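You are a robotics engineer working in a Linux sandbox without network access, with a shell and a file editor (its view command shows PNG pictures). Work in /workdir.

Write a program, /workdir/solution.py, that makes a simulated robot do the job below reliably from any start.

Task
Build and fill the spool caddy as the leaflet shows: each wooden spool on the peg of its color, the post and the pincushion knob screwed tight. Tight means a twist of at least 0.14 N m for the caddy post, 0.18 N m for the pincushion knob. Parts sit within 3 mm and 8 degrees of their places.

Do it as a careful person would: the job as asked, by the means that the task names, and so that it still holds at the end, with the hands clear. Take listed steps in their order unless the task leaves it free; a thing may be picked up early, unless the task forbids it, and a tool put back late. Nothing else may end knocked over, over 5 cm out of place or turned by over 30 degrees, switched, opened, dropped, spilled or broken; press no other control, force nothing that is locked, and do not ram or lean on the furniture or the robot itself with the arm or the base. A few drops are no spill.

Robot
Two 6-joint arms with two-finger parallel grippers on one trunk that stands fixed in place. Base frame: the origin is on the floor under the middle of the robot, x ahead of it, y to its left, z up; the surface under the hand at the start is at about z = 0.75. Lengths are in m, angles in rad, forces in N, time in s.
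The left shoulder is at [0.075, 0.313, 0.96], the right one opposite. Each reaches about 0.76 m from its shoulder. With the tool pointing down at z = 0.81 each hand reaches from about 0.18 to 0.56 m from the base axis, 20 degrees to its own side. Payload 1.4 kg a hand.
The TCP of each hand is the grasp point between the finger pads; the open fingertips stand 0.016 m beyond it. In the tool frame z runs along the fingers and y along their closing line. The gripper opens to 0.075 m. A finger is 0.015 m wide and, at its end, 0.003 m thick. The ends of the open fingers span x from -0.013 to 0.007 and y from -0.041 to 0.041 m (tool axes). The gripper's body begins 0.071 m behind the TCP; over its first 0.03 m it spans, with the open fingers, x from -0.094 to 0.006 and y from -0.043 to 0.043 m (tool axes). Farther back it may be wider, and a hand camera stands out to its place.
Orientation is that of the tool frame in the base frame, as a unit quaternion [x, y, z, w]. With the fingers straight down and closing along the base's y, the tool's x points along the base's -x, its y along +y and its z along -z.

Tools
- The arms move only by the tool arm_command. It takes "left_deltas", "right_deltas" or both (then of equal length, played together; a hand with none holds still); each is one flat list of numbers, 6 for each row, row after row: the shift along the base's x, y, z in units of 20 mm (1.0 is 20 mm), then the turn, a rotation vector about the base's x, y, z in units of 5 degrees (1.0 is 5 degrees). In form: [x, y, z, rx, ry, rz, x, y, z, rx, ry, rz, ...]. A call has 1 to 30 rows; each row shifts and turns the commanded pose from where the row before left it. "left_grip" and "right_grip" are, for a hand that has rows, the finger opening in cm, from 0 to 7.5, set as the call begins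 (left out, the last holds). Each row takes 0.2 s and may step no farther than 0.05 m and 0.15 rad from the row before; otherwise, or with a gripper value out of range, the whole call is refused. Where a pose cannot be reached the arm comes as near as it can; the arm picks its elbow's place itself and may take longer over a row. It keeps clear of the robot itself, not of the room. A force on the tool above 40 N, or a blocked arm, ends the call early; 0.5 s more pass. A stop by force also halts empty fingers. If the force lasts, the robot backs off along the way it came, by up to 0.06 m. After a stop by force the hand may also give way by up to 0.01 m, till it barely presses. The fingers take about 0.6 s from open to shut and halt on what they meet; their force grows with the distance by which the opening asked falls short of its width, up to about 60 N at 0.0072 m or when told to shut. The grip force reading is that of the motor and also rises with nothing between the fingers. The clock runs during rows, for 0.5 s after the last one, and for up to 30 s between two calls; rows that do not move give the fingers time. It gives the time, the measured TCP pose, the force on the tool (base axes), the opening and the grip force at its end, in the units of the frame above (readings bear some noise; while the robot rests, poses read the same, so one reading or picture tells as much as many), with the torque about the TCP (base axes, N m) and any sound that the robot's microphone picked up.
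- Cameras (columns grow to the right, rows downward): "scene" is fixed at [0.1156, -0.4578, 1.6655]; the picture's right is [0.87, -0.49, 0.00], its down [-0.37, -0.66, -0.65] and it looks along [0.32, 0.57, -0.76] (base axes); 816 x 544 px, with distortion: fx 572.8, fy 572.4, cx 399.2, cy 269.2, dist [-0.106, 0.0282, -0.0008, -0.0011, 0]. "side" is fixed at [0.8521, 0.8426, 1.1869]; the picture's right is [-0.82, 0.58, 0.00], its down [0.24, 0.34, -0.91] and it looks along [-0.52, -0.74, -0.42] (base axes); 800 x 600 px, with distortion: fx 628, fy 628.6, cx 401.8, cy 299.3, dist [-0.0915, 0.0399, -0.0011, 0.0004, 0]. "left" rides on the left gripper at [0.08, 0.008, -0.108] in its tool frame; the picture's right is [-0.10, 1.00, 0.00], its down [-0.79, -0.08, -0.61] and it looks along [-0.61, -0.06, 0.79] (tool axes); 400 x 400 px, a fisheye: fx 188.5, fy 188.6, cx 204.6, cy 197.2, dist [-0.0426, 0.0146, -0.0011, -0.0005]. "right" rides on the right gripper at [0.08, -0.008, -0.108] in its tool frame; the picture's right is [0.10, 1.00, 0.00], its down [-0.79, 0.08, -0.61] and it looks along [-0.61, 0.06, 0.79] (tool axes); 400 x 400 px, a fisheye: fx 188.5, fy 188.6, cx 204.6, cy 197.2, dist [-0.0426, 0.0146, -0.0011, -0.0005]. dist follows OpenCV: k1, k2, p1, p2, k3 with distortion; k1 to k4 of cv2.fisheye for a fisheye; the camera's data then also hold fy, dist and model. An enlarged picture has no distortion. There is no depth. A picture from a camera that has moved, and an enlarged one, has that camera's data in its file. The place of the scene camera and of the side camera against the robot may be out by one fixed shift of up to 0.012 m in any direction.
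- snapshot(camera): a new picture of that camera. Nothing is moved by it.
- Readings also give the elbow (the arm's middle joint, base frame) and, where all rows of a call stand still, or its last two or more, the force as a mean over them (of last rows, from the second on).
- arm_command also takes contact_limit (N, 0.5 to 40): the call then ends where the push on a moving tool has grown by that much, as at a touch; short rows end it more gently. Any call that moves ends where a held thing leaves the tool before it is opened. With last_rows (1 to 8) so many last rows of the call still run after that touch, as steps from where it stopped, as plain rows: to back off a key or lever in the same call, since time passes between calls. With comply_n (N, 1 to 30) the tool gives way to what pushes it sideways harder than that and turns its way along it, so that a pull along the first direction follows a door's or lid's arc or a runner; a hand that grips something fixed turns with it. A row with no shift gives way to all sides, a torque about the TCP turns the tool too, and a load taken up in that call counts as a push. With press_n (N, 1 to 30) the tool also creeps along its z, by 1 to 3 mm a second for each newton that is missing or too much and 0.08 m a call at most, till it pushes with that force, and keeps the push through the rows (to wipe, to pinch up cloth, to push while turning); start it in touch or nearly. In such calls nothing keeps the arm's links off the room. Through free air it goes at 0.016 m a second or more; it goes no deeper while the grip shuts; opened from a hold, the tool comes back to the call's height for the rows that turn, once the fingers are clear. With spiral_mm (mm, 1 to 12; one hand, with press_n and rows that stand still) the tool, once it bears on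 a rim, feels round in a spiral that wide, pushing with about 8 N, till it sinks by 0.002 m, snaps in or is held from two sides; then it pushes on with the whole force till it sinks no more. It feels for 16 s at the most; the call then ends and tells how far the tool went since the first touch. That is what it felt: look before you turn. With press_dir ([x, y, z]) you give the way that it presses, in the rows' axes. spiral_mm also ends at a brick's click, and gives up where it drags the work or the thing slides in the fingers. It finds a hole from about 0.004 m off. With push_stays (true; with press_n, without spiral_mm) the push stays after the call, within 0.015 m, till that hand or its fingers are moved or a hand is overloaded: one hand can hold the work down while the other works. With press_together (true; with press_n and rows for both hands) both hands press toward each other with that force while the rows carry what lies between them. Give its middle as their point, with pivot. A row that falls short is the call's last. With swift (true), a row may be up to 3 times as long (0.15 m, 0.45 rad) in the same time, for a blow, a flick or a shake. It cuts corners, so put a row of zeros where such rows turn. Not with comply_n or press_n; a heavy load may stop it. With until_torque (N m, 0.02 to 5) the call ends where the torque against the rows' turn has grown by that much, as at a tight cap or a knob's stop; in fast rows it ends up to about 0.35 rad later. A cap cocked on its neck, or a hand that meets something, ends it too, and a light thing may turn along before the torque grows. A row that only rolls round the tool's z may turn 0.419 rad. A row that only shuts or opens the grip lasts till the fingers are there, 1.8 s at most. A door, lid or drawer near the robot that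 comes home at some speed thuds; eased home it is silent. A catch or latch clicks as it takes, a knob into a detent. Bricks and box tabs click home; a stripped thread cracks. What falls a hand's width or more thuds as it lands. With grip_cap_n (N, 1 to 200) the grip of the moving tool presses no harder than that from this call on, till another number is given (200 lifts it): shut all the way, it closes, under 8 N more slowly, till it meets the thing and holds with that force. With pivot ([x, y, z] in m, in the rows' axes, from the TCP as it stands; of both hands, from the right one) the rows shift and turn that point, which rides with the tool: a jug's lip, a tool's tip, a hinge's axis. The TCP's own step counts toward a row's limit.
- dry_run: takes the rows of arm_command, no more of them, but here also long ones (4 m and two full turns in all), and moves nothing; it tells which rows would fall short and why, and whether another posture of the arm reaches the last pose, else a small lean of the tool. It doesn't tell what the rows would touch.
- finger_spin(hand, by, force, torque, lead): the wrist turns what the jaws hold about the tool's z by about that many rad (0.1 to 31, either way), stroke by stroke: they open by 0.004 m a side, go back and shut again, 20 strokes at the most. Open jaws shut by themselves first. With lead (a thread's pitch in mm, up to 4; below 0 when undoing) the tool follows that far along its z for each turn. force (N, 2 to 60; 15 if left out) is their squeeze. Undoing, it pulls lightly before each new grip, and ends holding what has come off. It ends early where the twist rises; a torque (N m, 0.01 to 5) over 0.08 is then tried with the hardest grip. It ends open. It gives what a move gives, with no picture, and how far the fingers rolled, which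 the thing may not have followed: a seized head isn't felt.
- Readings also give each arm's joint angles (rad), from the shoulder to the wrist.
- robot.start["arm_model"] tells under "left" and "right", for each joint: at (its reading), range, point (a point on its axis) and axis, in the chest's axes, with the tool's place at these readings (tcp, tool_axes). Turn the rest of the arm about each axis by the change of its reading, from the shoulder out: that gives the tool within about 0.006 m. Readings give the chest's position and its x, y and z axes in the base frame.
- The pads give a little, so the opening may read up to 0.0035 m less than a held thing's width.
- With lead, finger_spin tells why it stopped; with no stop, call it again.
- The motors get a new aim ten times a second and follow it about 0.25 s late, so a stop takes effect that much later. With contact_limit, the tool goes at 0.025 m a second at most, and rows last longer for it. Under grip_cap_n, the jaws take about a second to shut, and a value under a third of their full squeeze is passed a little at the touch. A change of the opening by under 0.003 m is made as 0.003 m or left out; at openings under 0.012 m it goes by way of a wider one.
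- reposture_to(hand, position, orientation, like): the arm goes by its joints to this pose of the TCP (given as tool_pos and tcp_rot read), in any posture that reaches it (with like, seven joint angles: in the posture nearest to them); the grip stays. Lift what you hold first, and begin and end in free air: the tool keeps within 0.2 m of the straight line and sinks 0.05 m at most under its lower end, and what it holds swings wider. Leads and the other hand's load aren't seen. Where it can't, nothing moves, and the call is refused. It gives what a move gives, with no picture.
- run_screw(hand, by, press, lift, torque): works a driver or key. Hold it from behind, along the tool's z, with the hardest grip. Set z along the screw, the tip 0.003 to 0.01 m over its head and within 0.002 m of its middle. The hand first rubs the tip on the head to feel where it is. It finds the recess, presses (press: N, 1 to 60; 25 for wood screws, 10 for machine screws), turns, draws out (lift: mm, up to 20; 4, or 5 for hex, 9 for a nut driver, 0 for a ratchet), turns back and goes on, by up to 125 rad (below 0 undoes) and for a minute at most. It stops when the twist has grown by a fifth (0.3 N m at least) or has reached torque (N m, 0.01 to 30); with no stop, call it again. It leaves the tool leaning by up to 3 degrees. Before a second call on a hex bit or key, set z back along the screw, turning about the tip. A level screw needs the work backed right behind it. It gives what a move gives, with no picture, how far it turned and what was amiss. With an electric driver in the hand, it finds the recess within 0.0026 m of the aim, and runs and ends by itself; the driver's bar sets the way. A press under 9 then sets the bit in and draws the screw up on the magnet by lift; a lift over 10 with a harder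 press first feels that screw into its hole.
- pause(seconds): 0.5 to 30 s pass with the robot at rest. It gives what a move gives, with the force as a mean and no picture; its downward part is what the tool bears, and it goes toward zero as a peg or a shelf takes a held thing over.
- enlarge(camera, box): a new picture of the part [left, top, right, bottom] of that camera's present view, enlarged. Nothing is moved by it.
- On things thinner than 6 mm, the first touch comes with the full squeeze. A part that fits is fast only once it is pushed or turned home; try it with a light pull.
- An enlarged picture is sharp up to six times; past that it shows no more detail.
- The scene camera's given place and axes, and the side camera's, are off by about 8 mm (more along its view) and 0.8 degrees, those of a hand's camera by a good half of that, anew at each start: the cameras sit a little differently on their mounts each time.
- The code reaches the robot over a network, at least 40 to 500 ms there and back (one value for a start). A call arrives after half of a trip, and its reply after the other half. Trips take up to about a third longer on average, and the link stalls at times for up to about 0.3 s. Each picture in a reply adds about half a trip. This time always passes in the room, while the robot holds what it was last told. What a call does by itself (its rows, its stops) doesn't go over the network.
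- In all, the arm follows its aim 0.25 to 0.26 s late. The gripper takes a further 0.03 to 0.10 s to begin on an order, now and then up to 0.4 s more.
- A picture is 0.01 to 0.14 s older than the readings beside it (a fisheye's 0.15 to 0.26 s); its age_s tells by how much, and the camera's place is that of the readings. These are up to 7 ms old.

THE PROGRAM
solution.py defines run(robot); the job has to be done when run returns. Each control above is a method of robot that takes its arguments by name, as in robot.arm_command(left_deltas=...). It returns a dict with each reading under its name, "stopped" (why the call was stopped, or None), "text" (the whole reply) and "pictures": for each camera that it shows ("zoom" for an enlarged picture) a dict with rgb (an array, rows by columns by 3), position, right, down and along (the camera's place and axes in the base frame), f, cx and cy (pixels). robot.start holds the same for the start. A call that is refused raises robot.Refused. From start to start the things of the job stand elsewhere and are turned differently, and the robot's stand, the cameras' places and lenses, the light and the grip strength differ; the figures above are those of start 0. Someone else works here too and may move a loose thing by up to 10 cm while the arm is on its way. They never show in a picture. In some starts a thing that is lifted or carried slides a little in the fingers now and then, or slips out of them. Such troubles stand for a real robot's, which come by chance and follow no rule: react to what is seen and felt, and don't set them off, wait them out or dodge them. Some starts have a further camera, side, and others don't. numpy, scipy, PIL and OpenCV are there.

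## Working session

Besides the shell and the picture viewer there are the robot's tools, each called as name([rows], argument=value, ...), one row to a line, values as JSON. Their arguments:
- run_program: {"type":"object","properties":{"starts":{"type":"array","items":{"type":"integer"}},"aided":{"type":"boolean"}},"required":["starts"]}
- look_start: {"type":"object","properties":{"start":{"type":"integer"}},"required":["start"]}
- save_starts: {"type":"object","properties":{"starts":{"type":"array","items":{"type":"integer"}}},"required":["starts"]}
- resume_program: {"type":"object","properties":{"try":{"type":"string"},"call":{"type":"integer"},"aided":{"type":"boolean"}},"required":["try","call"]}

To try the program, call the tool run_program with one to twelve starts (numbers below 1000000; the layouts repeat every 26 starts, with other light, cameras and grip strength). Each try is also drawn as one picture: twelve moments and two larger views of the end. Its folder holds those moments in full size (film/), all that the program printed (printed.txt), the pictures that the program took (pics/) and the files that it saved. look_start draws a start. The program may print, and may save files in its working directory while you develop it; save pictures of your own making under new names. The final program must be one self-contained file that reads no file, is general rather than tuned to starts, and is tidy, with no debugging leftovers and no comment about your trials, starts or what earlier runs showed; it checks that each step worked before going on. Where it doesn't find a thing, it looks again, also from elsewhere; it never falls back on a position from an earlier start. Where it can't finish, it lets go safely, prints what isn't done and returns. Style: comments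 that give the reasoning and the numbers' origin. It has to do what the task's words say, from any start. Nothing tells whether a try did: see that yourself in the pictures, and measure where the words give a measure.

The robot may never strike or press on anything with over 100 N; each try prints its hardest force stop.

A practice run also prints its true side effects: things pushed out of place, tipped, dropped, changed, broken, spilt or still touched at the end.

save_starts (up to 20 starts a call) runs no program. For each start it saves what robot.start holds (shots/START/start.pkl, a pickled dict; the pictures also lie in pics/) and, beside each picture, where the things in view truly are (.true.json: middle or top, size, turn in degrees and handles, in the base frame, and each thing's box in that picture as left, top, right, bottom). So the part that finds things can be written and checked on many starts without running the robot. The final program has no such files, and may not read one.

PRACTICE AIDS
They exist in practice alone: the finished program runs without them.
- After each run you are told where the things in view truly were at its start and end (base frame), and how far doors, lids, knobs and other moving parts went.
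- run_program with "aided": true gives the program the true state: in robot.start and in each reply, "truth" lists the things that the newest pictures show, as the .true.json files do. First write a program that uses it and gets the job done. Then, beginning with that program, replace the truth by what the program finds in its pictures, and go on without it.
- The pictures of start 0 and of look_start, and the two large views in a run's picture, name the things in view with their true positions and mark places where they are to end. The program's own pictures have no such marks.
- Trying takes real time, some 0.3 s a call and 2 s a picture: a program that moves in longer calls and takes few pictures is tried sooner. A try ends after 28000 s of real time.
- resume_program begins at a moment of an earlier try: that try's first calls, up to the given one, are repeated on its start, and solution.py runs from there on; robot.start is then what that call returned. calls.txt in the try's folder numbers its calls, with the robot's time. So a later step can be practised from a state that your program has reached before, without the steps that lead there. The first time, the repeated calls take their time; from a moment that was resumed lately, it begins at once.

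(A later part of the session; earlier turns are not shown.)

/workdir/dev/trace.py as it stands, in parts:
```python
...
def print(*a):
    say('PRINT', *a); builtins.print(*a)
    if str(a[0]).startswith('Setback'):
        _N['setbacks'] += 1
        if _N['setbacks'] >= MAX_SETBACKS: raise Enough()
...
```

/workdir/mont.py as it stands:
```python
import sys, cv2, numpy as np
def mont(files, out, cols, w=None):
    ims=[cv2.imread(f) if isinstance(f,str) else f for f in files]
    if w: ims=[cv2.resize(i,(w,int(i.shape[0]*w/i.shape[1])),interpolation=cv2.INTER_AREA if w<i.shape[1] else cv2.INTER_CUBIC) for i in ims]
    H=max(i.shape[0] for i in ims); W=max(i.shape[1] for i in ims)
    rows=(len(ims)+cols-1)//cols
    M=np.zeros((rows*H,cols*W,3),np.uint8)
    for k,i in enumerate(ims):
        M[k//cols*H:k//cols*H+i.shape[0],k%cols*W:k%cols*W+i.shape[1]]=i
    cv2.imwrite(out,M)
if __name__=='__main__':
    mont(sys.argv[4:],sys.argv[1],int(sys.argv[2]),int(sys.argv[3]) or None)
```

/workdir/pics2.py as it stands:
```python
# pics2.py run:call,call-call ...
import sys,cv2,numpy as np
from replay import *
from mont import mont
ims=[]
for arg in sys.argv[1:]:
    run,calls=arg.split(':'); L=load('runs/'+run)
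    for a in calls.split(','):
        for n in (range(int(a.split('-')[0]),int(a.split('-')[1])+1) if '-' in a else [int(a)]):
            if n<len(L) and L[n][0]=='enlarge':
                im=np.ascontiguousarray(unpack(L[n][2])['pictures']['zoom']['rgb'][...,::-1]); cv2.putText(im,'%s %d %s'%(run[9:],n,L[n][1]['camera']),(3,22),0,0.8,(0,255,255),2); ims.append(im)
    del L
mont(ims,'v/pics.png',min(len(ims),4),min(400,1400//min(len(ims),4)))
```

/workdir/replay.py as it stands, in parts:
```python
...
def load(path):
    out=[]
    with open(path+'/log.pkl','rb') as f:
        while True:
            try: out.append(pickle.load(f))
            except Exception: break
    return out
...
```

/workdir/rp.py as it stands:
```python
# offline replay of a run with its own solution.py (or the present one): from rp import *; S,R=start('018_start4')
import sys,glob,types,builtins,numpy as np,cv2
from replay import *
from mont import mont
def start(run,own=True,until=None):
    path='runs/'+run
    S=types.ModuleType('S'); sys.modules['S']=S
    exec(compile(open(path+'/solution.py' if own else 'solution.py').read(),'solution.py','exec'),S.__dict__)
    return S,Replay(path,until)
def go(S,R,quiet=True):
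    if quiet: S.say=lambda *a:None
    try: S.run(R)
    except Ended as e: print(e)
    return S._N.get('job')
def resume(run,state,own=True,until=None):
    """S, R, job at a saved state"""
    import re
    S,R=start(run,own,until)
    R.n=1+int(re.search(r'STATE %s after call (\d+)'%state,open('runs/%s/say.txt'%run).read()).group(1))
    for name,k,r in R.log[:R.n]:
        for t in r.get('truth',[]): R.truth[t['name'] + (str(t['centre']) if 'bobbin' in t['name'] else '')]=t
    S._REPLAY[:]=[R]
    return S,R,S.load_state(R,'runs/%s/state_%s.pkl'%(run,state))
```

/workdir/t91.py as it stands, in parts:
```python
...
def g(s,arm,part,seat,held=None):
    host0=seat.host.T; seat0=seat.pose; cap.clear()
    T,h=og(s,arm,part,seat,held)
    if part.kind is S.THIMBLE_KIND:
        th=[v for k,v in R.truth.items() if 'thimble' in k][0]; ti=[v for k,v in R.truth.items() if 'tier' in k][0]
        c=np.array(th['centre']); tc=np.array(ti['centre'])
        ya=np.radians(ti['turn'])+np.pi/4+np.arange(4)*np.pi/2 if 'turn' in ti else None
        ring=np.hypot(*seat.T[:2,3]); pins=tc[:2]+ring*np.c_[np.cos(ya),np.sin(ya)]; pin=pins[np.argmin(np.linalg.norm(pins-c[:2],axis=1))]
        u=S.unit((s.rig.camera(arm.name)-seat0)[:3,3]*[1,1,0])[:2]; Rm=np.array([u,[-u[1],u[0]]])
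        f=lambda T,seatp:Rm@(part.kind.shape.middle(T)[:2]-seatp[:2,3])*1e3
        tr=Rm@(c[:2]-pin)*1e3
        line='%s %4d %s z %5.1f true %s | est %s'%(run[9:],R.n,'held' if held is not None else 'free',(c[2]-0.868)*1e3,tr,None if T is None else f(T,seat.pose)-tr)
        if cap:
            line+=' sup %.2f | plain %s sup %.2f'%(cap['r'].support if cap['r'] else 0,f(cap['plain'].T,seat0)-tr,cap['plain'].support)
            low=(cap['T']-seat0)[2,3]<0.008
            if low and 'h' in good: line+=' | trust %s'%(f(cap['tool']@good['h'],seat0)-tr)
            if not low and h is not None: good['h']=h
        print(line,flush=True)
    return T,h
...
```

```bash
cd /workdir && sed -i "s/ti\['turn'\])+np.pi\/4+np.arange(4)\*np.pi\/2 if 'turn' in ti else None/ti['yaw'])+np.pi\/4+np.arange(4)*np.pi\/2/" t91.py && time (ls runs | grep 037_ | OMP_NUM_THREADS=1 xargs -P2 -I{} sh -c 'timeout 250 python3 t91.py {} > /tmp/t91_{}.txt 2>&1'); cat /tmp/t91_037*.txt | sed 's/  */ /g; s/\[ /[/g; s/ \]/]/g' | cut -c1-150
```

```text
137 752 held z 18.0 true [5.6 -2.4] | est [2.2 -0.4] sup 0.93 | plain [2.3 -0.4] sup 0.93
137 757 held z 19.0 true [-2.9 0.6] | est [1.6 -0.1] sup 0.88 | plain [1.6 -0.1] sup 0.88
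137 766 held z 0.0 true [0.2 -0.1] | est [0.7 0.] sup 0.59 | plain [0.7 0.] sup 0.59 | trust [0.1 -0.]
137 769 free z 0.0 true [0.2 -0.1] | est [0.2 -0.1]
137 785 held z 26.0 true [6.3 -0.3] | est [1.8 0.] sup 0.96 | plain [1.8 0.1] sup 0.96
137 788 held z 17.0 true [-1.9 0.7] | est [1.2 0.1] sup 0.86 | plain [1.2 0.1] sup 0.86
137 791 held z 0.0 true [-0.8 -0.2] | est [1.2 -0.5] sup 0.77 | plain [1.3 -0.5] sup 0.77 | trust [1.6 -0.5]
137 794 free z 0.0 true [-0.8 -0.1] | est [1. -1.]
156 796 held z 22.0 true [6.3 0.2] | est [0.3 0.5] sup 0.80 | plain [1.5 0.5] sup 0.80
156 805 held z 18.0 true [-1.1 -1.2] | est [-0.1 0.8] sup 0.80 | plain [0.9 0.8] sup 0.80
156 816 held z 0.0 true [0.1 -0.4] | est [0.5 0.4] sup 0.40 | plain [0.9 0.3] sup 0.40 | trust [0.4 0.5]
156 820 free z 0.0 true [0.1 -0.4] | est [0.6 0.4]
156 837 held z 28.0 true [6.1 -1.1] | est [-0.3 0.6] sup 0.99 | plain [0.7 0.6] sup 0.99
156 841 held z 18.0 true [0.2 0.6] | est [-0.4 0.2] sup 0.94 | plain [0.4 0.1] sup 0.94
156 846 held z 0.0 true [0.2 0.6] | est [-0.1 0.3] sup 0.60 | plain [0.2 0.2] sup 0.60 | trust [0.6 0.4]
156 851 free z 0.0 true [0.2 0.6] | est [0. -0.1]
157 759 held z 24.0 true [8.5 -0.8] | est [-0.1 -0.] sup 0.93 | plain [0.9 -0.1] sup 0.93
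157 768 held z 14.0 true [0.3 1.2] | est [0.4 -0.4] sup 0.88 | plain [1.4 -0.4] sup 0.88
157 776 held z 0.0 true [-0.6 0.7] | est [0.2 -0.1] sup 0.84 | plain [0.6 -0.] sup 0.84 | trust [0.1 -0.]
157 781 free z 0.0 true [-0. -0.1] | est [0. 0.2]
157 798 held z 29.0 true [2.7 -0.8] | est [0.8 -0.3] sup 0.94 | plain [2. -0.4] sup 0.94
157 803 held z 17.0 true [-0.6 0.7] | est [0.4 0.] sup 0.96 | plain [1.3 -0.1] sup 0.96
157 809 held z 0.0 true [-0.6 0.7] | est [0.7 0.3] sup 0.54 | plain [2. 0.2] sup 0.53 | trust [0.6 0.3]
157 817 held z 0.0 true [-0.6 0.7] | est [2.1 -0.3] sup 0.56 | plain [2.2 -0.3] sup 0.56 | trust [0.4 -0.2]
157 822 free z 0.0 true [-0.6 0.7] | est [0.3 -0.3]
160 755 held z 27.0 true [4.8 -1.9] | est [0.5 0.5] sup 0.75 | plain [0.6 0.5] sup 0.75
160 758 held z 17.0 true [-1. -0.2] | est [1. -0.4] sup 0.71 | plain [1. -0.4] sup 0.71
160 762 held z 0.0 true [-1. -0.2] | est [1.1 -0.7] sup 0.42 | plain [1. -0.7] sup 0.42 | trust [1.1 -0.6]
160 767 free z 0.0 true [-1. -0.2] | est [0.2 -0.]
160 783 held z 27.0 true [3. -0.3] | est [0.9 -0.5] sup 0.99 | plain [1.1 -0.5] sup 0.99
160 786 held z 17.0 true [-1. 0.7] | est [0.8 -0.4] sup 0.90 | plain [0.8 -0.4] sup 0.90
160 790 held z 0.0 true [0. 0.7] | est [0.3 -0.8] sup 0.49 | plain [0.5 -0.8] sup 0.49 | trust [1.1 -0.8]
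160 795 free z 0.0 true [1. -0.4] | est [-0.5 0.4]
161 759 held z 24.0 true [6.9 -1.5] | est [-0.2 0.] sup 0.86 | plain [-0.2 -0.] sup 0.86
161 763 held z 19.0 true [-0.5 0.2] | est [-0.5 -0.4] sup 0.80 | plain [-0.5 -0.4] sup 0.80
161 771 held z 0.0 true [1.8 -1.4] | est [0.6 -0.4] sup 0.61 | plain [0.5 -0.4] sup 0.61 | trust [-0.1 -0.4]
161 780 held z 0.0 true [-2.2 -1.2] | est [2. -0.3] sup 0.48 | plain [2.2 -0.3] sup 0.48 | trust [-0.1 -0.2]
161 786 free z 0.0 true [-2.2 -1.2] | est [0.3 0.5]
161 802 held z 27.0 true [4. -2.9] | est [0.4 0.4] sup 0.66 | plain [1.1 0.5] sup 0.66
161 806 held z 15.0 true [0.3 0.6] | est [0.1 0.1] sup 0.70 | plain [0.9 0.2] sup 0.70
161 811 held z 0.0 true [0.9 -0.2] | est [-0. -0.2] sup 0.57 | plain [-0.3 -0.2] sup 0.57 | trust [0. -0.3]
161 817 free z 0.0 true [0.9 -0.2] | est [-0.3 0.2]
161 834 held z 28.0 true [3.9 -2.2] | est [-0.3 0.] sup 0.96 | plain [0.9 0.] sup 0.96
161 838 held z 16.0 true [-0.5 0.1] | est [0.3 0.5] sup 0.81 | plain [1.7 0.6] sup 0.81
161 844 held z 0.0 true [0.8 -0.4] | est [-0. 0.6] sup 0.43 | plain [0.7 0.7] sup 0.43 | trust [0.7 0.6]
161 850 free z 0.0 true [0.8 -0.4] | est [-0. 0.6]
162 907 held z 25.0 true [5.3 0.6] | est [-0.8 -0.] sup 0.92 | plain [-1.5 -0.1] sup 0.92
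162 910 held z 19.0 true [-1.6 -0.8] | est [-0.7 0.2] sup 0.85 | plain [-1.3 0.1] sup 0.85
162 917 held z 0.0 true [2.3 0.4] | est [-0.8 -0.] sup 0.78 | plain [-1.5 -0.] sup 0.78 | trust [-1.3 0.1]
162 923 held z 0.0 true [0.4 -1.7] | est [-1.1 0.6] sup 0.62 | plain [-0.8 0.6] sup 0.62 | trust [-1.1 0.6]
162 927 free z 0.0 true [0.4 -1.7] | est [-0.6 0.6]
162 944 held z 28.0 true [3.4 0.5] | est [-0.3 -0.3] sup 0.99 | plain [0.7 -0.3] sup 0.99
162 948 held z 17.0 true [0.2 0.4] | est [-0.4 0.2] sup 0.79 | plain [0.4 0.2] sup 0.79
162 955 held z 0.0 true [0.8 1.7] | est [0.7 -0.8] sup 0.55 | plain [-0. -0.8] sup 0.55 | trust [-0.2 -0.8]
162 964 held z 1.0 true [-1.9 2.8] | est [0.3 -0.1] sup 0.51 | plain [0.4 -0.1] sup 0.51 | trust [0.4 -0.1]
162 970 held z 0.0 true [0.7 1.8] | est [-0.8 0.4] sup 0.52 | plain [-0.8 0.4] sup 0.52 | trust [-0.8 0.4]
162 975 free z 0.0 true [0.7 1.8] | est [-0.2 -0.1]
164 769 held z 28.0 true [5. 1.4] | est [0. -0.] sup 0.86 | plain [1.1 0.] sup 0.86
164 772 held z 17.0 true [-0. 0.5] | est [0. -0.1] sup 0.62 | plain [0.9 -0.1] sup 0.62
164 775 held z 0.0 true [-0. 0.5] | est None sup 0.00 | plain [9.5 -0.1] sup 0.17 | trust [0.4 -0.2]
164 781 free z 0.0 true [0.9 0.9] | est [-0. -0.6]
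164 798 held z 26.0 true [3.2 0.6] | est [0.5 0.1] sup 0.82 | plain [1.6 0.2] sup 0.82
164 801 held z 17.0 true [-0. 0.5] | est [-0.1 -0.3] sup 0.60 | plain [0.6 -0.2] sup 0.60
164 807 held z 0.0 true [0.9 0.8] | est [-0. -0.3] sup 0.57 | plain [0.2 -0.3] sup 0.57 | trust [-0.1 -0.5]
164 813 free z 0.0 true [0.9 0.8] | est [0.1 -0.6]
165 782 held z 27.0 true [3.2 1.2] | est [0.5 0.2] sup 0.92 | plain [0.5 0.2] sup 0.92
165 786 held z 16.0 true [-2.1 0.1] | est [0.8 -0.2] sup 0.93 | plain [0.4 -0.3] sup 0.93
165 792 held z 0.0 true [-1.3 0.7] | est [0.3 -0.8] sup 0.61 | plain [0.3 -0.8] sup 0.61 | trust [1.4 -0.7]
165 801 held z 0.0 true [-0.4 1.2] | est [0.3 -0.7] sup 0.73 | plain [0.1 -0.7] sup 0.73 | trust [0.6 -0.6]
165 806 free z 0.0 true [-0.4 1.2] | est [0.8 -0.1]
165 824 held z 25.0 true [4. 1.6] | est [1.1 -0.2] sup 0.95 | plain [1.1 -0.2] sup 0.95
165 827 held z 19.0 true [-1.3 0.7] | est [0.8 0.3] sup 0.98 | plain [0.6 0.2] sup 0.98
165 837 held z 0.0 true [0.1 0.4] | est [0.3 -0.5] sup 0.58 | plain [-0.3 -0.5] sup 0.58 | trust [0.6 -0.4]
165 842 free z 0.0 true [0.1 0.4] | est [0.7 -0.6]
167 705 held z 26.0 true [0.8 -1.1] | est [1.1 -0.6] sup 0.89 | plain [1.1 -0.6] sup 0.89
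167 711 held z 17.0 true [-1.5 0.5] | est [1.3 -0.6] sup 0.95 | plain [1.3 -0.6] sup 0.95
167 717 held z 0.0 true [-0.6 0.7] | est [-0.7 -0.6] sup 0.67 | plain [-0.7 -0.6] sup 0.67 | trust [0.2 -0.5]
167 722 held z 1.0 true [0.3 1.8] | est [-0.1 -0.4] sup 0.66 | plain [-0.1 -0.4] sup 0.66 | trust [0.4 -0.4]
167 727 free z 0.0 true [0.3 1.8] | est [0.1 -0.5]
167 743 held z 25.0 true [4.3 1.7] | est [0.5 -0.5] sup 0.97 | plain [1.4 -0.5] sup 0.97
167 748 held z 15.0 true [-0.6 0.7] | est [-0.1 0.2] sup 0.87 | plain [0.6 0.2] sup 0.87
167 753 held z 0.0 true [0.6 -0.1] | est [0.4 -0.2] sup 0.36 | plain [0.7 -0.3] sup 0.36 | trust [0.2 -0.1]
167 760 held z 2.0 true [-0.9 2.7] | est [-3. -1.6] sup 0.35 | plain [1.2 -1.4] sup 0.35 | trust [0.3 -1.]
167 769 held z 14.0 true [7.9 4.4] | est [-5.5 0.] sup 0.37 | plain [-5.7 0.] sup 0.33
167 780 held z 0.0 true [13.7 0.9] | est [-3.2 0.4] sup 0.55 | plain [-4.7 0.5] sup 0.45 | trust [-5.8 0.6]
167 783 free z -50.0 true [28.8 2.7] | est None
167 866 held z 27.0 true [4.4 3.6] | est [0.2 -0.5] sup 0.88 | plain [0.2 -0.5] sup 0.88
167 870 held z 18.0 true [-1.2 1.3] | est [-0.4 -0.5] sup 0.84 | plain [0. -0.6] sup 0.84
167 880 held z 0.0 true [-0.7 0.5] | est [1. -0.4] sup 0.78 | plain [1. -0.4] sup 0.78 | trust [0.4 -0.2]
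167 885 free z 0.0 true [-0.7 0.5] | est [0.4 -0.2]
169 778 held z 27.0 true [4. -1.3] | est [0.4 0.4] sup 0.84 | plain [0.1 0.3] sup 0.84
169 782 held z 17.0 true [-0.1 -0.1] | est [-0.1 0.6] sup 0.82 | plain [-0.3 0.5] sup 0.82
169 790 held z 0.0 true [-0.1 -0.1] | est [1.8 0.2] sup 0.48 | plain [-0.4 0.1] sup 0.48 | trust [0.6 -0.2]
169 795 held z 0.0 true [-1.8 -1.1] | est [0. 0.2] sup 0.44 | plain [-1.1 0.2] sup 0.44 | trust [0.3 0.4]
169 800 held z 0.0 true [0.8 0.3] | est [-0.1 0.1] sup 0.46 | plain [-1.4 -0.] sup 0.46 | trust [-0. 0.2]
169 803 free z 0.0 true [0.8 0.3] | est None
169 887 held z 27.0 true [3.5 -0.5] | est [1. -0.] sup 0.97 | plain [2.1 0.1] sup 0.97
169 892 held z 17.0 true [-0.1 -0.1] | est [0.9 0.4] sup 0.85 | plain [2. 0.5] sup 0.85
169 898 held z 0.0 true [0.8 0.4] | est [-6.2 -0.6] sup 0.50 | plain [1.8 -0.3] sup 0.22 | trust [0.3 -0.2]
169 908 held z 0.0 true [16.5 0.6] | est [-0.3 -1.] sup 0.35 | plain [-5.5 -0.6] sup 0.26 | trust [0.6 -0.2]
169 916 held z 0.0 true [3.1 -1.8] | est [-2.4 -0.8] sup 0.41 | plain [-2.1 -0.8] sup 0.32 | trust [0.5 0.1]
169 921 held z 0.0 true [3.7 -2.5] | est None sup 0.00 | plain [-4.9 -0.2] sup 0.29 | trust [-0.3 0.9]
169 924 free z 0.0 true [3.7 -2.5] | est None
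170 855 held z 26.0 true [4. 0.1] | est [0.7 -0.9] sup 0.94 | plain [0.7 -0.9] sup 0.94
170 858 held z 18.0 true [-2. 1.] | est [1.2 -0.1] sup 0.95 | plain [1.2 -0.1] sup 0.95
170 862 held z 0.0 true [0. 0.] | est [-4.4 -0.8] sup 0.64 | plain [-1. 0.2] sup 0.60 | trust [0.4 0.1]
170 870 held z 0.0 true [14. 1.] | est [-3.9 0.8] sup 0.63 | plain [-0.9 -2.2] sup 0.47 | trust [0.6 -0.5]
170 873 free z -110.0 true [54.6 36.9] | est None
175 722 held z 28.0 true [5.1 2.4] | est [-0.1 -0.7] sup 0.70 | plain [-0.8 -0.8] sup 0.70
175 727 held z 20.0 true [-0.9 2.8] | est [0.2 -0.9] sup 0.75 | plain [0. -1.] sup 0.75
175 737 held z 0.0 true [0.2 0.9] | est [-0.1 -0.6] sup 0.62 | plain [0.1 -0.6] sup 0.62 | trust [0.5 -0.8]
175 741 free z 0.0 true [-0.7 0.8] | est [1.3 -0.9]
175 758 held z 28.0 true [2. 3.1] | est [0.3 -0.2] sup 0.78 | plain [0.7 -0.2] sup 0.78
175 764 held z 20.0 true [-1.8 1.8] | est [0.6 -0.] sup 0.78 | plain [0.9 -0.] sup 0.78
175 770 held z 0.0 true [-0.7 0.9] | est [0.5 -0.9] sup 0.59 | plain [1.9 -1.1] sup 0.57 | trust [0.7 -0.9]
175 774 free z 0.0 true [-0.7 0.9] | est [1. -0.7]
real	4m46.884s
user	8m43.639s
sys	0m23.527s
```

```bash
cd /workdir && ./sy 037 169 795 1000 150 | tail -32; python3 - <<'EOF'
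from replay import *
L=load('runs/037_start169'); T={}
for n,k,r in L:
    for t in r.get('truth',[]): T[t['name']]=t
print([t for t in T.values() if 'thimble' in t['name'] or 'tier' in t['name']])
del L
for s in (160,161):
    L=load('runs/037_start%d'%s); last=None
    for i,(n,k,r) in enumerate(L):
        for t in r.get('truth',[]):
            if 'base' in t['name']:
                c=np.array(t['centre'])
                if last is None or np.linalg.norm(c-last)>0.008: print(s,i,n,r.get('clock'),c,t['yaw']); last=c
    del L
EOF
sed -n 85,135p src/55_world.py
```

```text
[795 1391] gauge [1.32 1.09 0.54] lean [2.01 2.68 0.] ++ sup 0.44
[796 1394] aim 2:2.5@1 2:2.5@1 236:0.6@18 b [-0.48 2.63] s [0.79 -0.95]
[800 1397] gauge [-1.27 -0.09 0.62] lean [1.61 2.7 0.] ++ sup 0.46
[803 1401] gauge NONE +
[805 1405] PRINT Setback: (forced) the thimble does not sit right.
[807 1405] tier yaw rel 0.4 [-164.0, -164.0] abs -163.9
[875 1405] search None True thimble err [1 -1 -1] t0
[875 1405] plan thimble [511 210 867] t0 left cost 1.32 seat pitch 40 open 33 q [-0.16 0.35 0.36 0.17 -0.15 0.15]
[878 1449] hover [1.34 0.5 -1.19] [512 210 866] t0 ok sunk 0.0
[879 1455] down err [0.95 -0.25 1.58] F [1.2 1. 3.8]
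[882 1458] held [0.88 0.1 -4.22] swing 1.4 open 15.3/6.2 sup 0.73
[884 1461] held [0.01 0.05 -0.25] swing 0.7 open 15.3/6.2 sup 0.92
[887 1461] gauge [-4.14 0.81 27.85] lean [-0.14 -2.07 0.] +++ sup 0.97
[889 1465] aim 123:2.4@2 36:0.7@4 b [-0.03 0.99] s [1.05 0.02]
[892 1465] gauge [-0.7 -0.2 17.42] lean [-0.04 -0.7 0.] +++ sup 0.85
[894 1469] aim 23:2.5@16 3:0.0@19 b [0.42 -0.53] s [1.32 0.92]
[898 1471] gauge [14.71 -0.95 3.79] lean [-3.98 -51.26 0.] +++ sup 0.50
[904 1482] aim 2:15.5@4 245:2.6@21 4:1.1@19 236:0.9@16 3:1.9@20 4:1.5@20 3:0.4@17 b [-0.24 -0.11] s [1.27 0.24]
[908 1485] gauge [-7.67 -0.08 4.87] lean [-9.68 -46.46 0.] ++ sup 0.35
[913 1494] aim 2:7.5@5 2:7.5@5 123:3.0@14 13:3.3@15 13:0.6@21 236:2.0@19 13:1.5@19 b [-1.28 1.97] s [1.7 0.22]
[916 1497] gauge [7.66 0.47 2.88] lean [-11.97 -44.62 0.] + sup 0.41
[918 1501] aim 2:7.6@3 2:8.2@3 246:1.0@21 2:1.0@18 b [-0.74 1.97] s [1.5 0.22]
[921 1505] gauge NONE +
[924 1509] gauge NONE +
[930 1523] down err [1.03 -0.86 1.43] F [0.6 0.1 3.1]
[935 1536] stroke 110 2.00 caddy 108.1 off [-0.68 -0.02] drift [1.39 0.06] [87.0, -56.0, 87.0, -117.0]
[940 1552] stroke 110 0.00 caddy 108.8 off [0.33 -1.69] drift [4.29 -2.02] [-21.0, -165.0, -22.0, 134.0]
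[945 1567] stroke 73 0.00 caddy 70.7 off [-0.99 0.87] drift [1.19 4.05] [-92.0, 124.0, -92.0, 63.0]
[950 1577] tier yaw rel -0.7 [-92.0, -92.0] abs -92.3
[961 1577] PRINT The caddy is built and filled.
[961 1577] real time 2787.71
[{'name': 'upper caddy tier', 'centre': [0.545, 0.192, 0.861], 'size': [0.106, 0.106, 0.021], 'yaw': -92.0, 'tilt': 0, 'foot_top_z': [0.85, 0.871]}, {'name': 'brass thimble', 'centre': [0.514, 0.165, 0.868], 'size': [0.019, 0.019, 0.021], 'yaw': -88.0, 'tilt': 0, 'foot_top_z': [0.857, 0.878]}]
160 0 start 0.0 [0.521 0.018 0.775] -92.0
160 487 arm_command 814.4 [0.513 0.011 0.776] 147.0
160 499 arm_command 847.7 [0.507 0.002 0.777] 145.0
160 517 arm_command 898.6 [ 0.498 -0.002  0.776] 140.0
160 529 arm_command 932.2 [ 0.49  -0.002  0.776] 133.0
160 541 arm_command 965.8 [ 0.481 -0.004  0.777] 127.0
160 553 arm_command 999.1 [ 0.471 -0.005  0.777] 120.0
160 565 arm_command 1032.3 [ 0.463 -0.006  0.777] 115.0
160 577 arm_command 1065.5 [ 0.453 -0.009  0.776] 108.0
160 590 arm_command 1100.5 [ 0.445 -0.012  0.775] 104.0
160 595 arm_command 1116.0 [ 0.442 -0.004  0.777] 94.0
160 601 arm_command 1132.8 [ 0.452 -0.002  0.776] -1.0
161 0 start 0.0 [0.55  0.078 0.775] -88.0
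161 529 arm_command 847.0 [0.545 0.071 0.776] 151.0
161 541 arm_command 879.0 [0.537 0.068 0.777] 147.0
161 559 arm_command 926.7 [0.53  0.059 0.777] 144.0
161 577 arm_command 975.5 [0.52  0.054 0.777] 139.0
161 595 arm_command 1025.3 [0.508 0.053 0.778] 130.0
161 607 arm_command 1058.0 [0.501 0.049 0.777] 126.0
161 631 arm_command 1123.4 [0.491 0.05  0.777] 117.0
161 637 arm_command 1139.9 [0.487 0.062 0.778] 105.0
161 643 arm_command 1156.8 [0.5   0.063 0.776] 19.0
class World:
    def __init__(self):
        self.base = base = Thing(BASE_KIND)
        # The base slips on the table at about 0.2 N m, and 0.055 N m later for each newton on it. Turned
        # until it slips under these pushes, either thread gets about 0.35 N m, twice what is asked.
        self.post = Thing(POST_KIND, [Seat(base, shift(z=0.02), 0.0138)], thread=0.003, press=3.0)
        self.tier = tier = Thing(TIER_KIND, [Seat(base, shift(z=0.0997), 0.0299)])
        self.knob = Thing(KNOB_KIND, [Seat(tier, shift(z=0.0177), 0.0122)], thread=0.006, press=2.0)
        spools = [Thing(SPOOL_KINDS[colour], [Seat(base, shift(*PEGS[colour] * MM, 0.0201), 0.0293)])
                  for colour in ('green', 'yellow', 'orange', 'red', 'white', 'purple', 'blue')]
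        # A bobbin on its pin is 6 mm from the knob, and a whole move may stray by as much.
        pins = [Seat(tier, shift(*pin * MM, 0.0068), 0.014, leeway=0.005) for pin in PINS]
        # What each of the leaflet's steps adds to the base.
        self.stages = [[self.post], spools[:4], spools[4:], [tier], [self.knob],
                       [Thing(BOBBIN_KIND, pins[:3]) for _ in range(3)], [Thing(THIMBLE_KIND, pins[3:])]]
        self.parts = sum(self.stages, [])
        self.boards, self.leaflet = [], None

    def things(self, *without):
        return [thing for thing in (self.base, *self.parts) if thing.T is not None and thing not in without]

    def shapes(self, *without):
        return [(thing.kind.shape, thing.T) for thing in self.things(*without)]

    def missing(self, kind):
        """A part of this kind whose place is not known, or None."""
        return next((part for part in self.parts if part.kind is kind and part.T is None), None)

    def loose(self, near, radius):
        """The parts not yet seated that are within radius of near, nearest first."""
        parts = sorted((part for part in self.parts if part.T is not None and not part.seat), key=lambda part: length(part.middle - near))
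        return [part for part in parts if length(part.middle - near) < radius]

    def in_line(self, kind, point, eye):
        """Whether a known part of this kind lies on the line of sight to point, and so is what shows there."""
        return any(length(np.cross(thing.middle - eye, unit(point - eye))) < 1.5 * kind.shape.radius
                   for thing in self.things() if thing.kind is kind)

    def built(self, host):
        """The shape of the base or the tier with all that is seated on it."""
        return Shape(*[body for part in self.riding(host) for body in part.kind.shape.moved(*(inverse(host.T) @ part.T)[:3, 3] / MM)])

    def free_seats(self, part):
        return [seat for seat in part.seats if not any(other.seat is seat for other in self.parts)]

    def ready_for(self, part):
        """Whether what the part rests on is in place."""
        below = self.post if part is self.tier else part.seats[0].host
        return below is self.base or below.done

    def riding(self, host):
```

```bash
cd /workdir && OMP_NUM_THREADS=1 python3 pics2.py 037_start169:797-806,920-928
```

```text
(no output)
```

View /workdir/v/pics.png

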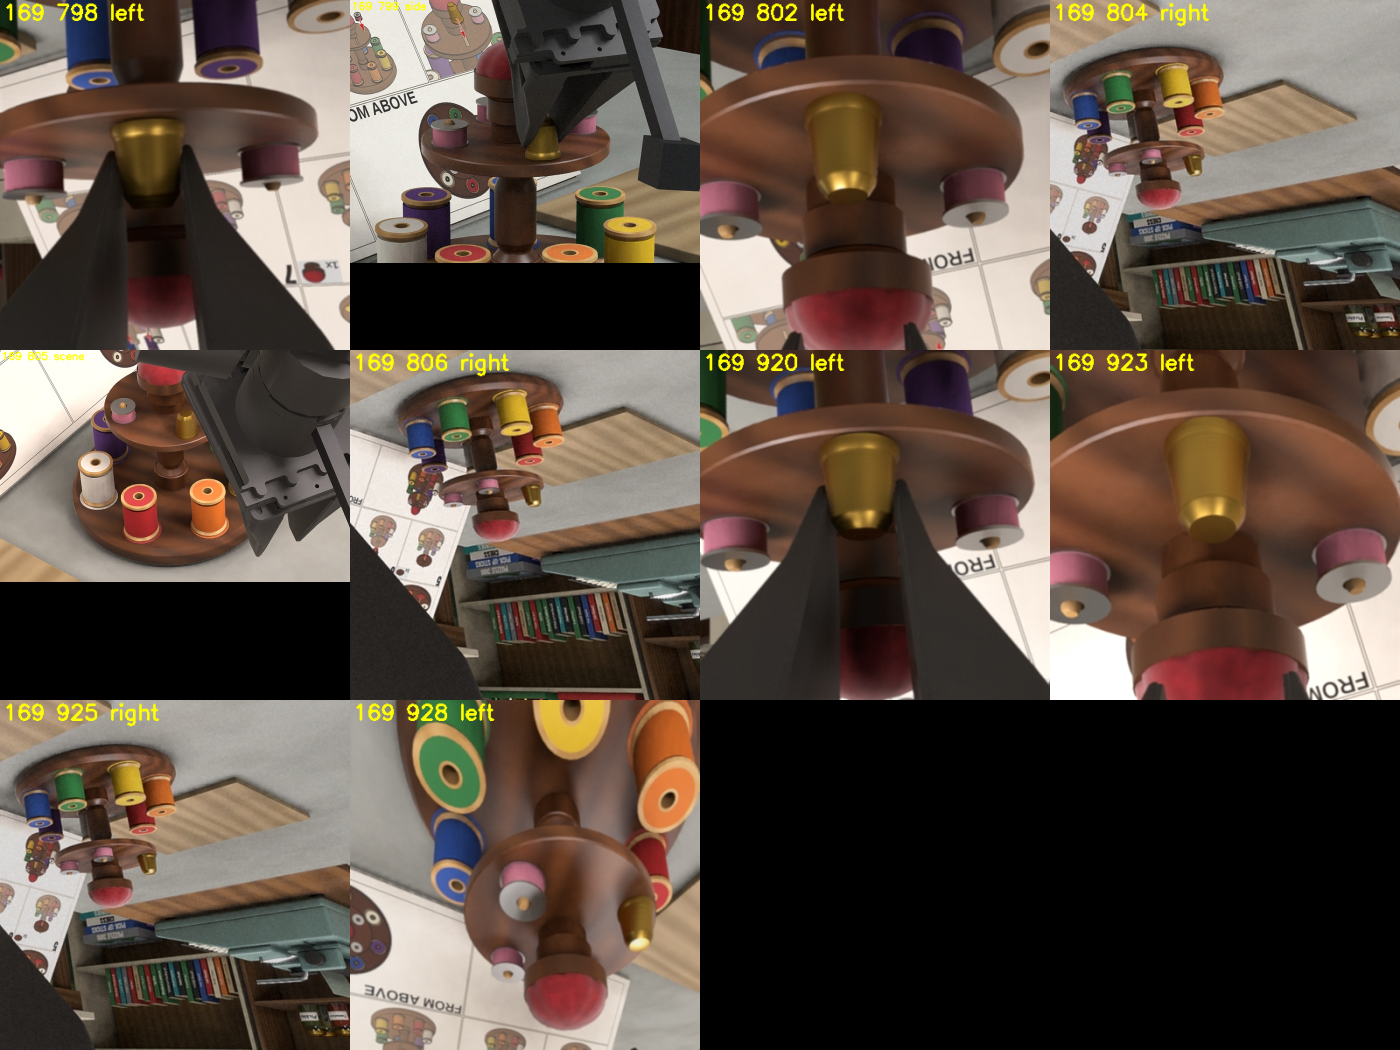

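```bash
cd /workdir && ./sy 037 160 440 620 150; ./sy 037 161 490 660 150 | head -40; grep -n "stroke" -B3 -A12 dev/log.py dev/trace.py | head -50
```

```text
[443 728] hover [2.6 2.7 0.] [363 43 772] t0 ok sunk -0.3
[444 731] down err [0.88 -0. 0.71] F [-0.8 0.9 3.9]
[447 735] held [-0.04 0.13 -1.35] swing 0.4 open 44.1/36.9 sup 0.71
[449 739] held [0.17 0.02 -0.13] swing 0.4 open 44.1/36.9 sup 0.62
[450 739] gauge [-0.36 -1.81 24.21] lean [-0.35 0.45 0.] + sup 0.69
[451 742] aim 235:0.4@5 b [0.74 -0.1] s [0.44 1.25]
[452 742] gauge [0.37 0.62 16.3] lean [0.24 1.17 0.] + sup 0.73
[457 749] aim 36:1.1@4 3:0.5@7 2:1.1@3 23:0.9@3 23:0.6@2 b [-2. -0.69] s [1.21 2.31]
[462 759] enter BLOCKED 2:0.9@0 W:1.1@-1 W:1.2@-0
[464 762] gauge [0.22 -1.12 17.92] lean [-0.44 0.39 0.] + sup 0.75
[469 769] aim 236:1.0@4 3:1.8@9 3:1.9@2 3:1.5@8 3:0.7@5 b [-1.29 -0.98] s [1.62 -0.59]
[470 771] enter OK 2:1.1@-5
[476 775] inspect [-0.62 -0.02 6.41] lean [0.03 0.17 0.] +++ sup
[481 792] down err [0.3 -0.5 0.8] F [1.3 -1.4 3.5]
[486 806] stroke 110 2.00 caddy -2.4 off [-2.48 -0.92] drift [-5.68 -3.04] [147.0, 36.0, -33.0, -62.0]
[491 820] stroke 110 2.00 caddy -0.1 off [-3.09 -0.63] drift [-7.62 -7.07] [147.0, 36.0, -33.0, -173.0]
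[497 837] stroke 110 2.00 caddy 0.8 off [-3.62 -2.42] drift [-9.88 -10.66] [146.0, 35.0, -34.0, 77.0]
[503 854] stroke 110 2.00 caddy 1.2 off [-4.24 -4.95] drift [-13.18 -15.68] [145.0, 34.0, -34.0, -34.0]
[509 870] stroke 110 2.00 caddy 1.8 off [-4.28 -2.71] drift [-16.17 -17.27] [143.0, 32.0, -36.0, -144.0]
[515 888] stroke 110 2.00 caddy 0.6 off [-4.08 -2.62] drift [-18.67 -19.27] [142.0, 31.0, -36.0, 106.0]
[521 905] stroke 110 2.00 caddy 2.9 off [-3.81 -2.71] drift [-21.71 -19.9] [140.0, 29.0, -39.0, -3.0]
[527 922] stroke 110 2.00 caddy 3.5 off [-4.91 -2.18] drift [-26.72 -19.83] [136.0, 25.0, -43.0, -114.0]
[533 938] stroke 110 2.00 caddy 3.0 off [-4.29 -2.1] drift [-30.51 -20.18] [133.0, 22.0, -46.0, 136.0]
[539 955] stroke 110 2.00 caddy 3.4 off [-5.47 -2.3] drift [-35.19 -20.56] [130.0, 19.0, -49.0, 25.0]
[545 972] stroke 110 2.00 caddy 2.6 off [-5.36 -2.56] drift [-39.16 -21.37] [127.0, 16.0, -52.0, -86.0]
[551 989] stroke 110 2.00 caddy 3.2 off [-6.3 -1.65] drift [-45.22 -21.86] [124.0, 13.0, -55.0, 163.0]
[557 1005] stroke 110 2.00 caddy 3.4 off [-6.4 1.04] drift [-50.91 -21.47] [120.0, 9.0, -59.0, 52.0]
[563 1022] stroke 110 2.00 caddy 2.1 off [-3.63 0.68] drift [-52.79 -22.11] [118.0, 7.0, -61.0, -58.0]
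[569 1038] stroke 110 2.00 caddy 3.6 off [-5.77 0.33] drift [-58.02 -22.88] [115.0, 4.0, -64.0, -169.0]
[575 1055] stroke 110 2.00 caddy 3.3 off [-6.01 -0.24] drift [-63.41 -24.1] [111.0, 0.0, -67.0, 81.0]
[581 1071] stroke 110 2.00 caddy 2.9 off [-4.68 -1.06] drift [-67.64 -26.] [108.0, -2.0, -70.0, -29.0]
[587 1088] stroke 110 2.00 caddy 2.8 off [-3.88 -1.87] drift [-70.8 -28.18] [106.0, -5.0, -72.0, -139.0]
[593 1105] stroke 110 2.00 caddy 2.1 off [-4.53 -0.99] drift [-74.65 -28.78] [104.0, -7.0, -74.0, 110.0]
[599 1122] stroke 110 2.00 caddy 9.9 off [-5.94 1.28] drift [-78.83 -21.15] [94.0, -17.0, -85.0, 0.0]
[605 1139] stroke 110 2.00 caddy 94.4 off [-2.52 1.14] drift [-69.25 -18.85] [-1.0, -112.0, -179.0, -109.0]
[608 1143] inspect [0.23 0.29 0.51] lean [-0.01 -0.32 0.] ++ sup
[608 1143] plan bobbin [511 -293 765] t0 right cost 1.53 seat pitch 40 open 35 q [0.03 0.57 0.54 -0.23 -0.06 0.]
[614 1157] hover [3.09 -7.35 0.] [515 -300 765] t0 ok sunk -0.4
[615 1160] down err [0.67 -0.53 0.67] F [0.5 0.4 4.3]
[618 1163] held [0.1 -0.02 -1.08] swing 0.1 open 19.4/11.6 sup 0.69
[620 1168] held [0.23 -0. -0.38] swing 0.2 open 19.4/11.6 sup 0.79
[492 769] inspect [-0.34 0.01 0.4] lean [-0.04 0.03 0.2] ++++ sup
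[492 769] plan knob [567 -307 772] t0 right cost 0.15 seat pitch 45 open 60 q [-0.01 0.71 0.31 -0.2 0. 0.02]
[499 782] hover [-0.25 0.83 0.] [567 -306 772] t0 ok sunk -1.1
[500 785] down err [1.34 0.31 1.97] F [0.1 0.8 4.3]
[503 788] held [-0.21 -0.03 -1.74] swing 0.1 open 44.5/36.9 sup 0.57
[505 793] held [0.32 0.03 -0.19] swing 0.6 open 44.5/36.9 sup 0.60
[507 793] gauge [0.64 0.92 24.8] lean [-0.11 0.83 0.] ++ sup 0.66
[508 796] aim 236:0.4@4 b [-2.46 1.49] s [2.74 -0.87]
[511 802] enter OK 2:0.7@1 W:0.9@-6
[517 806] inspect [0.36 -0.17 6.44] lean [-0.01 0.41 0.] +++ sup
[522 824] down err [0.56 -0.57 1.01] F [1.3 0.2 4.1]
[527 836] stroke 110 2.00 caddy -0.5 off [-4.26 2.73] drift [-4.68 2.34] [152.0, 51.0, -118.0, 90.0]
[533 853] stroke 110 2.00 caddy 0.8 off [-5.51 -0.75] drift [-8.84 -2.64] [151.0, 50.0, -119.0, -20.0]
[539 869] stroke 110 2.00 caddy 0.4 off [-6.13 -3.39] drift [-11.6 -6.93] [151.0, 50.0, -119.0, -130.0]
[545 885] stroke 110 2.00 caddy 4.0 off [-4.21 -2.71] drift [-14.12 -7.69] [147.0, 47.0, -123.0, 120.0]
[551 901] stroke 110 2.00 caddy 3.6 off [-5.68 -0.18] drift [-17.84 -7.01] [143.0, 43.0, -127.0, 10.0]
[557 916] stroke 110 2.00 caddy -3.5 off [-5.77 -1.12] drift [-18.89 -12.79] [147.0, 46.0, -122.0, -99.0]
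[563 932] stroke 110 2.00 caddy 2.1 off [-3.82 1.82] drift [-20.89 -11.11] [145.0, 44.0, -124.0, 154.0]
[569 949] stroke 110 2.00 caddy 0.7 off [-6.58 -1.62] drift [-25.05 -13.81] [144.0, 43.0, -125.0, 44.0]
[575 965] stroke 110 2.00 caddy 1.6 off [-6.12 -1.79] drift [-28.32 -17.62] [142.0, 42.0, -127.0, -67.0]
[581 981] stroke 110 2.00 caddy 3.5 off [-6.49 -1.25] drift [-33.14 -20.53] [139.0, 38.0, -131.0, -179.0]
[587 998] stroke 110 2.00 caddy 3.2 off [-3.93 -3.93] drift [-35.38 -25.17] [136.0, 36.0, -133.0, 69.0]
[593 1014] stroke 110 2.00 caddy -1.7 off [-5.23 0.2] drift [-37.64 -24.31] [137.0, 37.0, -132.0, -41.0]
[599 1031] stroke 110 2.00 caddy 7.6 off [-8.98 1.27] drift [-45.98 -20.65] [129.0, 29.0, -141.0, -151.0]
[605 1047] stroke 110 2.00 caddy 1.7 off [-6.08 -2.5] drift [-48.75 -22.56] [128.0, 27.0, -142.0, 99.0]
[611 1064] stroke 110 2.00 caddy 1.8 off [-5.08 -2.85] drift [-51.26 -25.43] [126.0, 25.0, -144.0, -11.0]
[617 1080] stroke 110 2.00 caddy 1.1 off [-4.26 -1.77] drift [-51.6 -26.81] [125.0, 25.0, -145.0, -121.0]
[623 1096] stroke 110 2.00 caddy 2.5 off [-5.25 -1.19] drift [-54.75 -27.95] [122.0, 22.0, -148.0, 130.0]
[629 1113] stroke 110 2.00 caddy 2.2 off [-3.31 -0.19] drift [-56.82 -26.] [120.0, 20.0, -150.0, 21.0]
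[635 1129] stroke 110 2.00 caddy 3.1 off [-5.39 -1.92] drift [-60.42 -25.] [117.0, 17.0, -153.0, -90.0]
[641 1146] stroke 110 2.00 caddy 11.7 off [-7.5 2.75] drift [-64.99 -13.67] [106.0, 5.0, -165.0, 161.0]
[647 1162] stroke 110 2.00 caddy 85.9 off [-2.8 -0.08] drift [-52.65 -10.81] [19.0, -81.0, 109.0, 52.0]
[652 1167] inspect [-0.7 -0.32 0.47] lean [-0.12 0.5 0.] ++++ sup
[652 1167] plan bobbin [628 -54 765] t0 right cost 1.68 seat pitch 40 open 35 q [0.42 1.14 -0.59 0.36 -0.04 0.09]
[658 1181] hover [-1.77 -0.54 0.] [626 -54 765] t0 ok sunk 0.3
[659 1187] down err [1.53 1.45 2.13] F [0.9 0.8 2.6]
dev/trace.py-85-    return ' '.join(out)
dev/trace.py-86-@after(Job, 'aim')
dev/trace.py-87-def _(r, s, grasp, top, above=0): say('  aim', _jogs(grasp, top), 'b', grasp.arm.bias[1:3] * 1000, 's', grasp.arm.stiction[1:3] * 1000)
dev/trace.py:88:@after(Job, 'stroke')
dev/trace.py-89-def _(r, s, grasp, angle, press=0.0):
dev/trace.py-90-    tr = s.rig.robot.truth
dev/trace.py:91:    say('  stroke %.0f' % (angle / DEG), press, 'caddy %.1f' % (r / DEG), 'off', (s.world.base.T - grasp.tool @ PAD)[:2, 3] * 1000, 'drift', (s.world.base.T[:2, 3] - s.anchor[:2]) * 1000, [tr[k]['yaw'] for k in ('caddy base', 'caddy post', 'upper caddy tier', 'pincushion knob') if k in tr])
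dev/trace.py-92-@after(Job, 'persist')
dev/trace.py-93-def _(r, s, task, *a, **k):
dev/trace.py-94-    if r and a and isinstance(a[0], Thing): save_state(s.rig.robot, str(s.world.parts.index(a[0])), s)
dev/trace.py-95-    if r and task.__name__ == 'new' or task.__name__ == 'survey':
dev/trace.py-96-        save_state(s.rig.robot, 'survey', s)
dev/trace.py-97-        if ONLY_SURVEY: raise Enough()
dev/trace.py-98-@logged
dev/trace.py-99-def run(robot):
dev/trace.py-100-    try:
dev/trace.py-101-        if robot.start['clock'] > 1:
dev/trace.py-102-            job = load_state(robot, RESUME); Lookout.survey = lambda s: None
dev/trace.py-103-        else: job = Job(robot)
```

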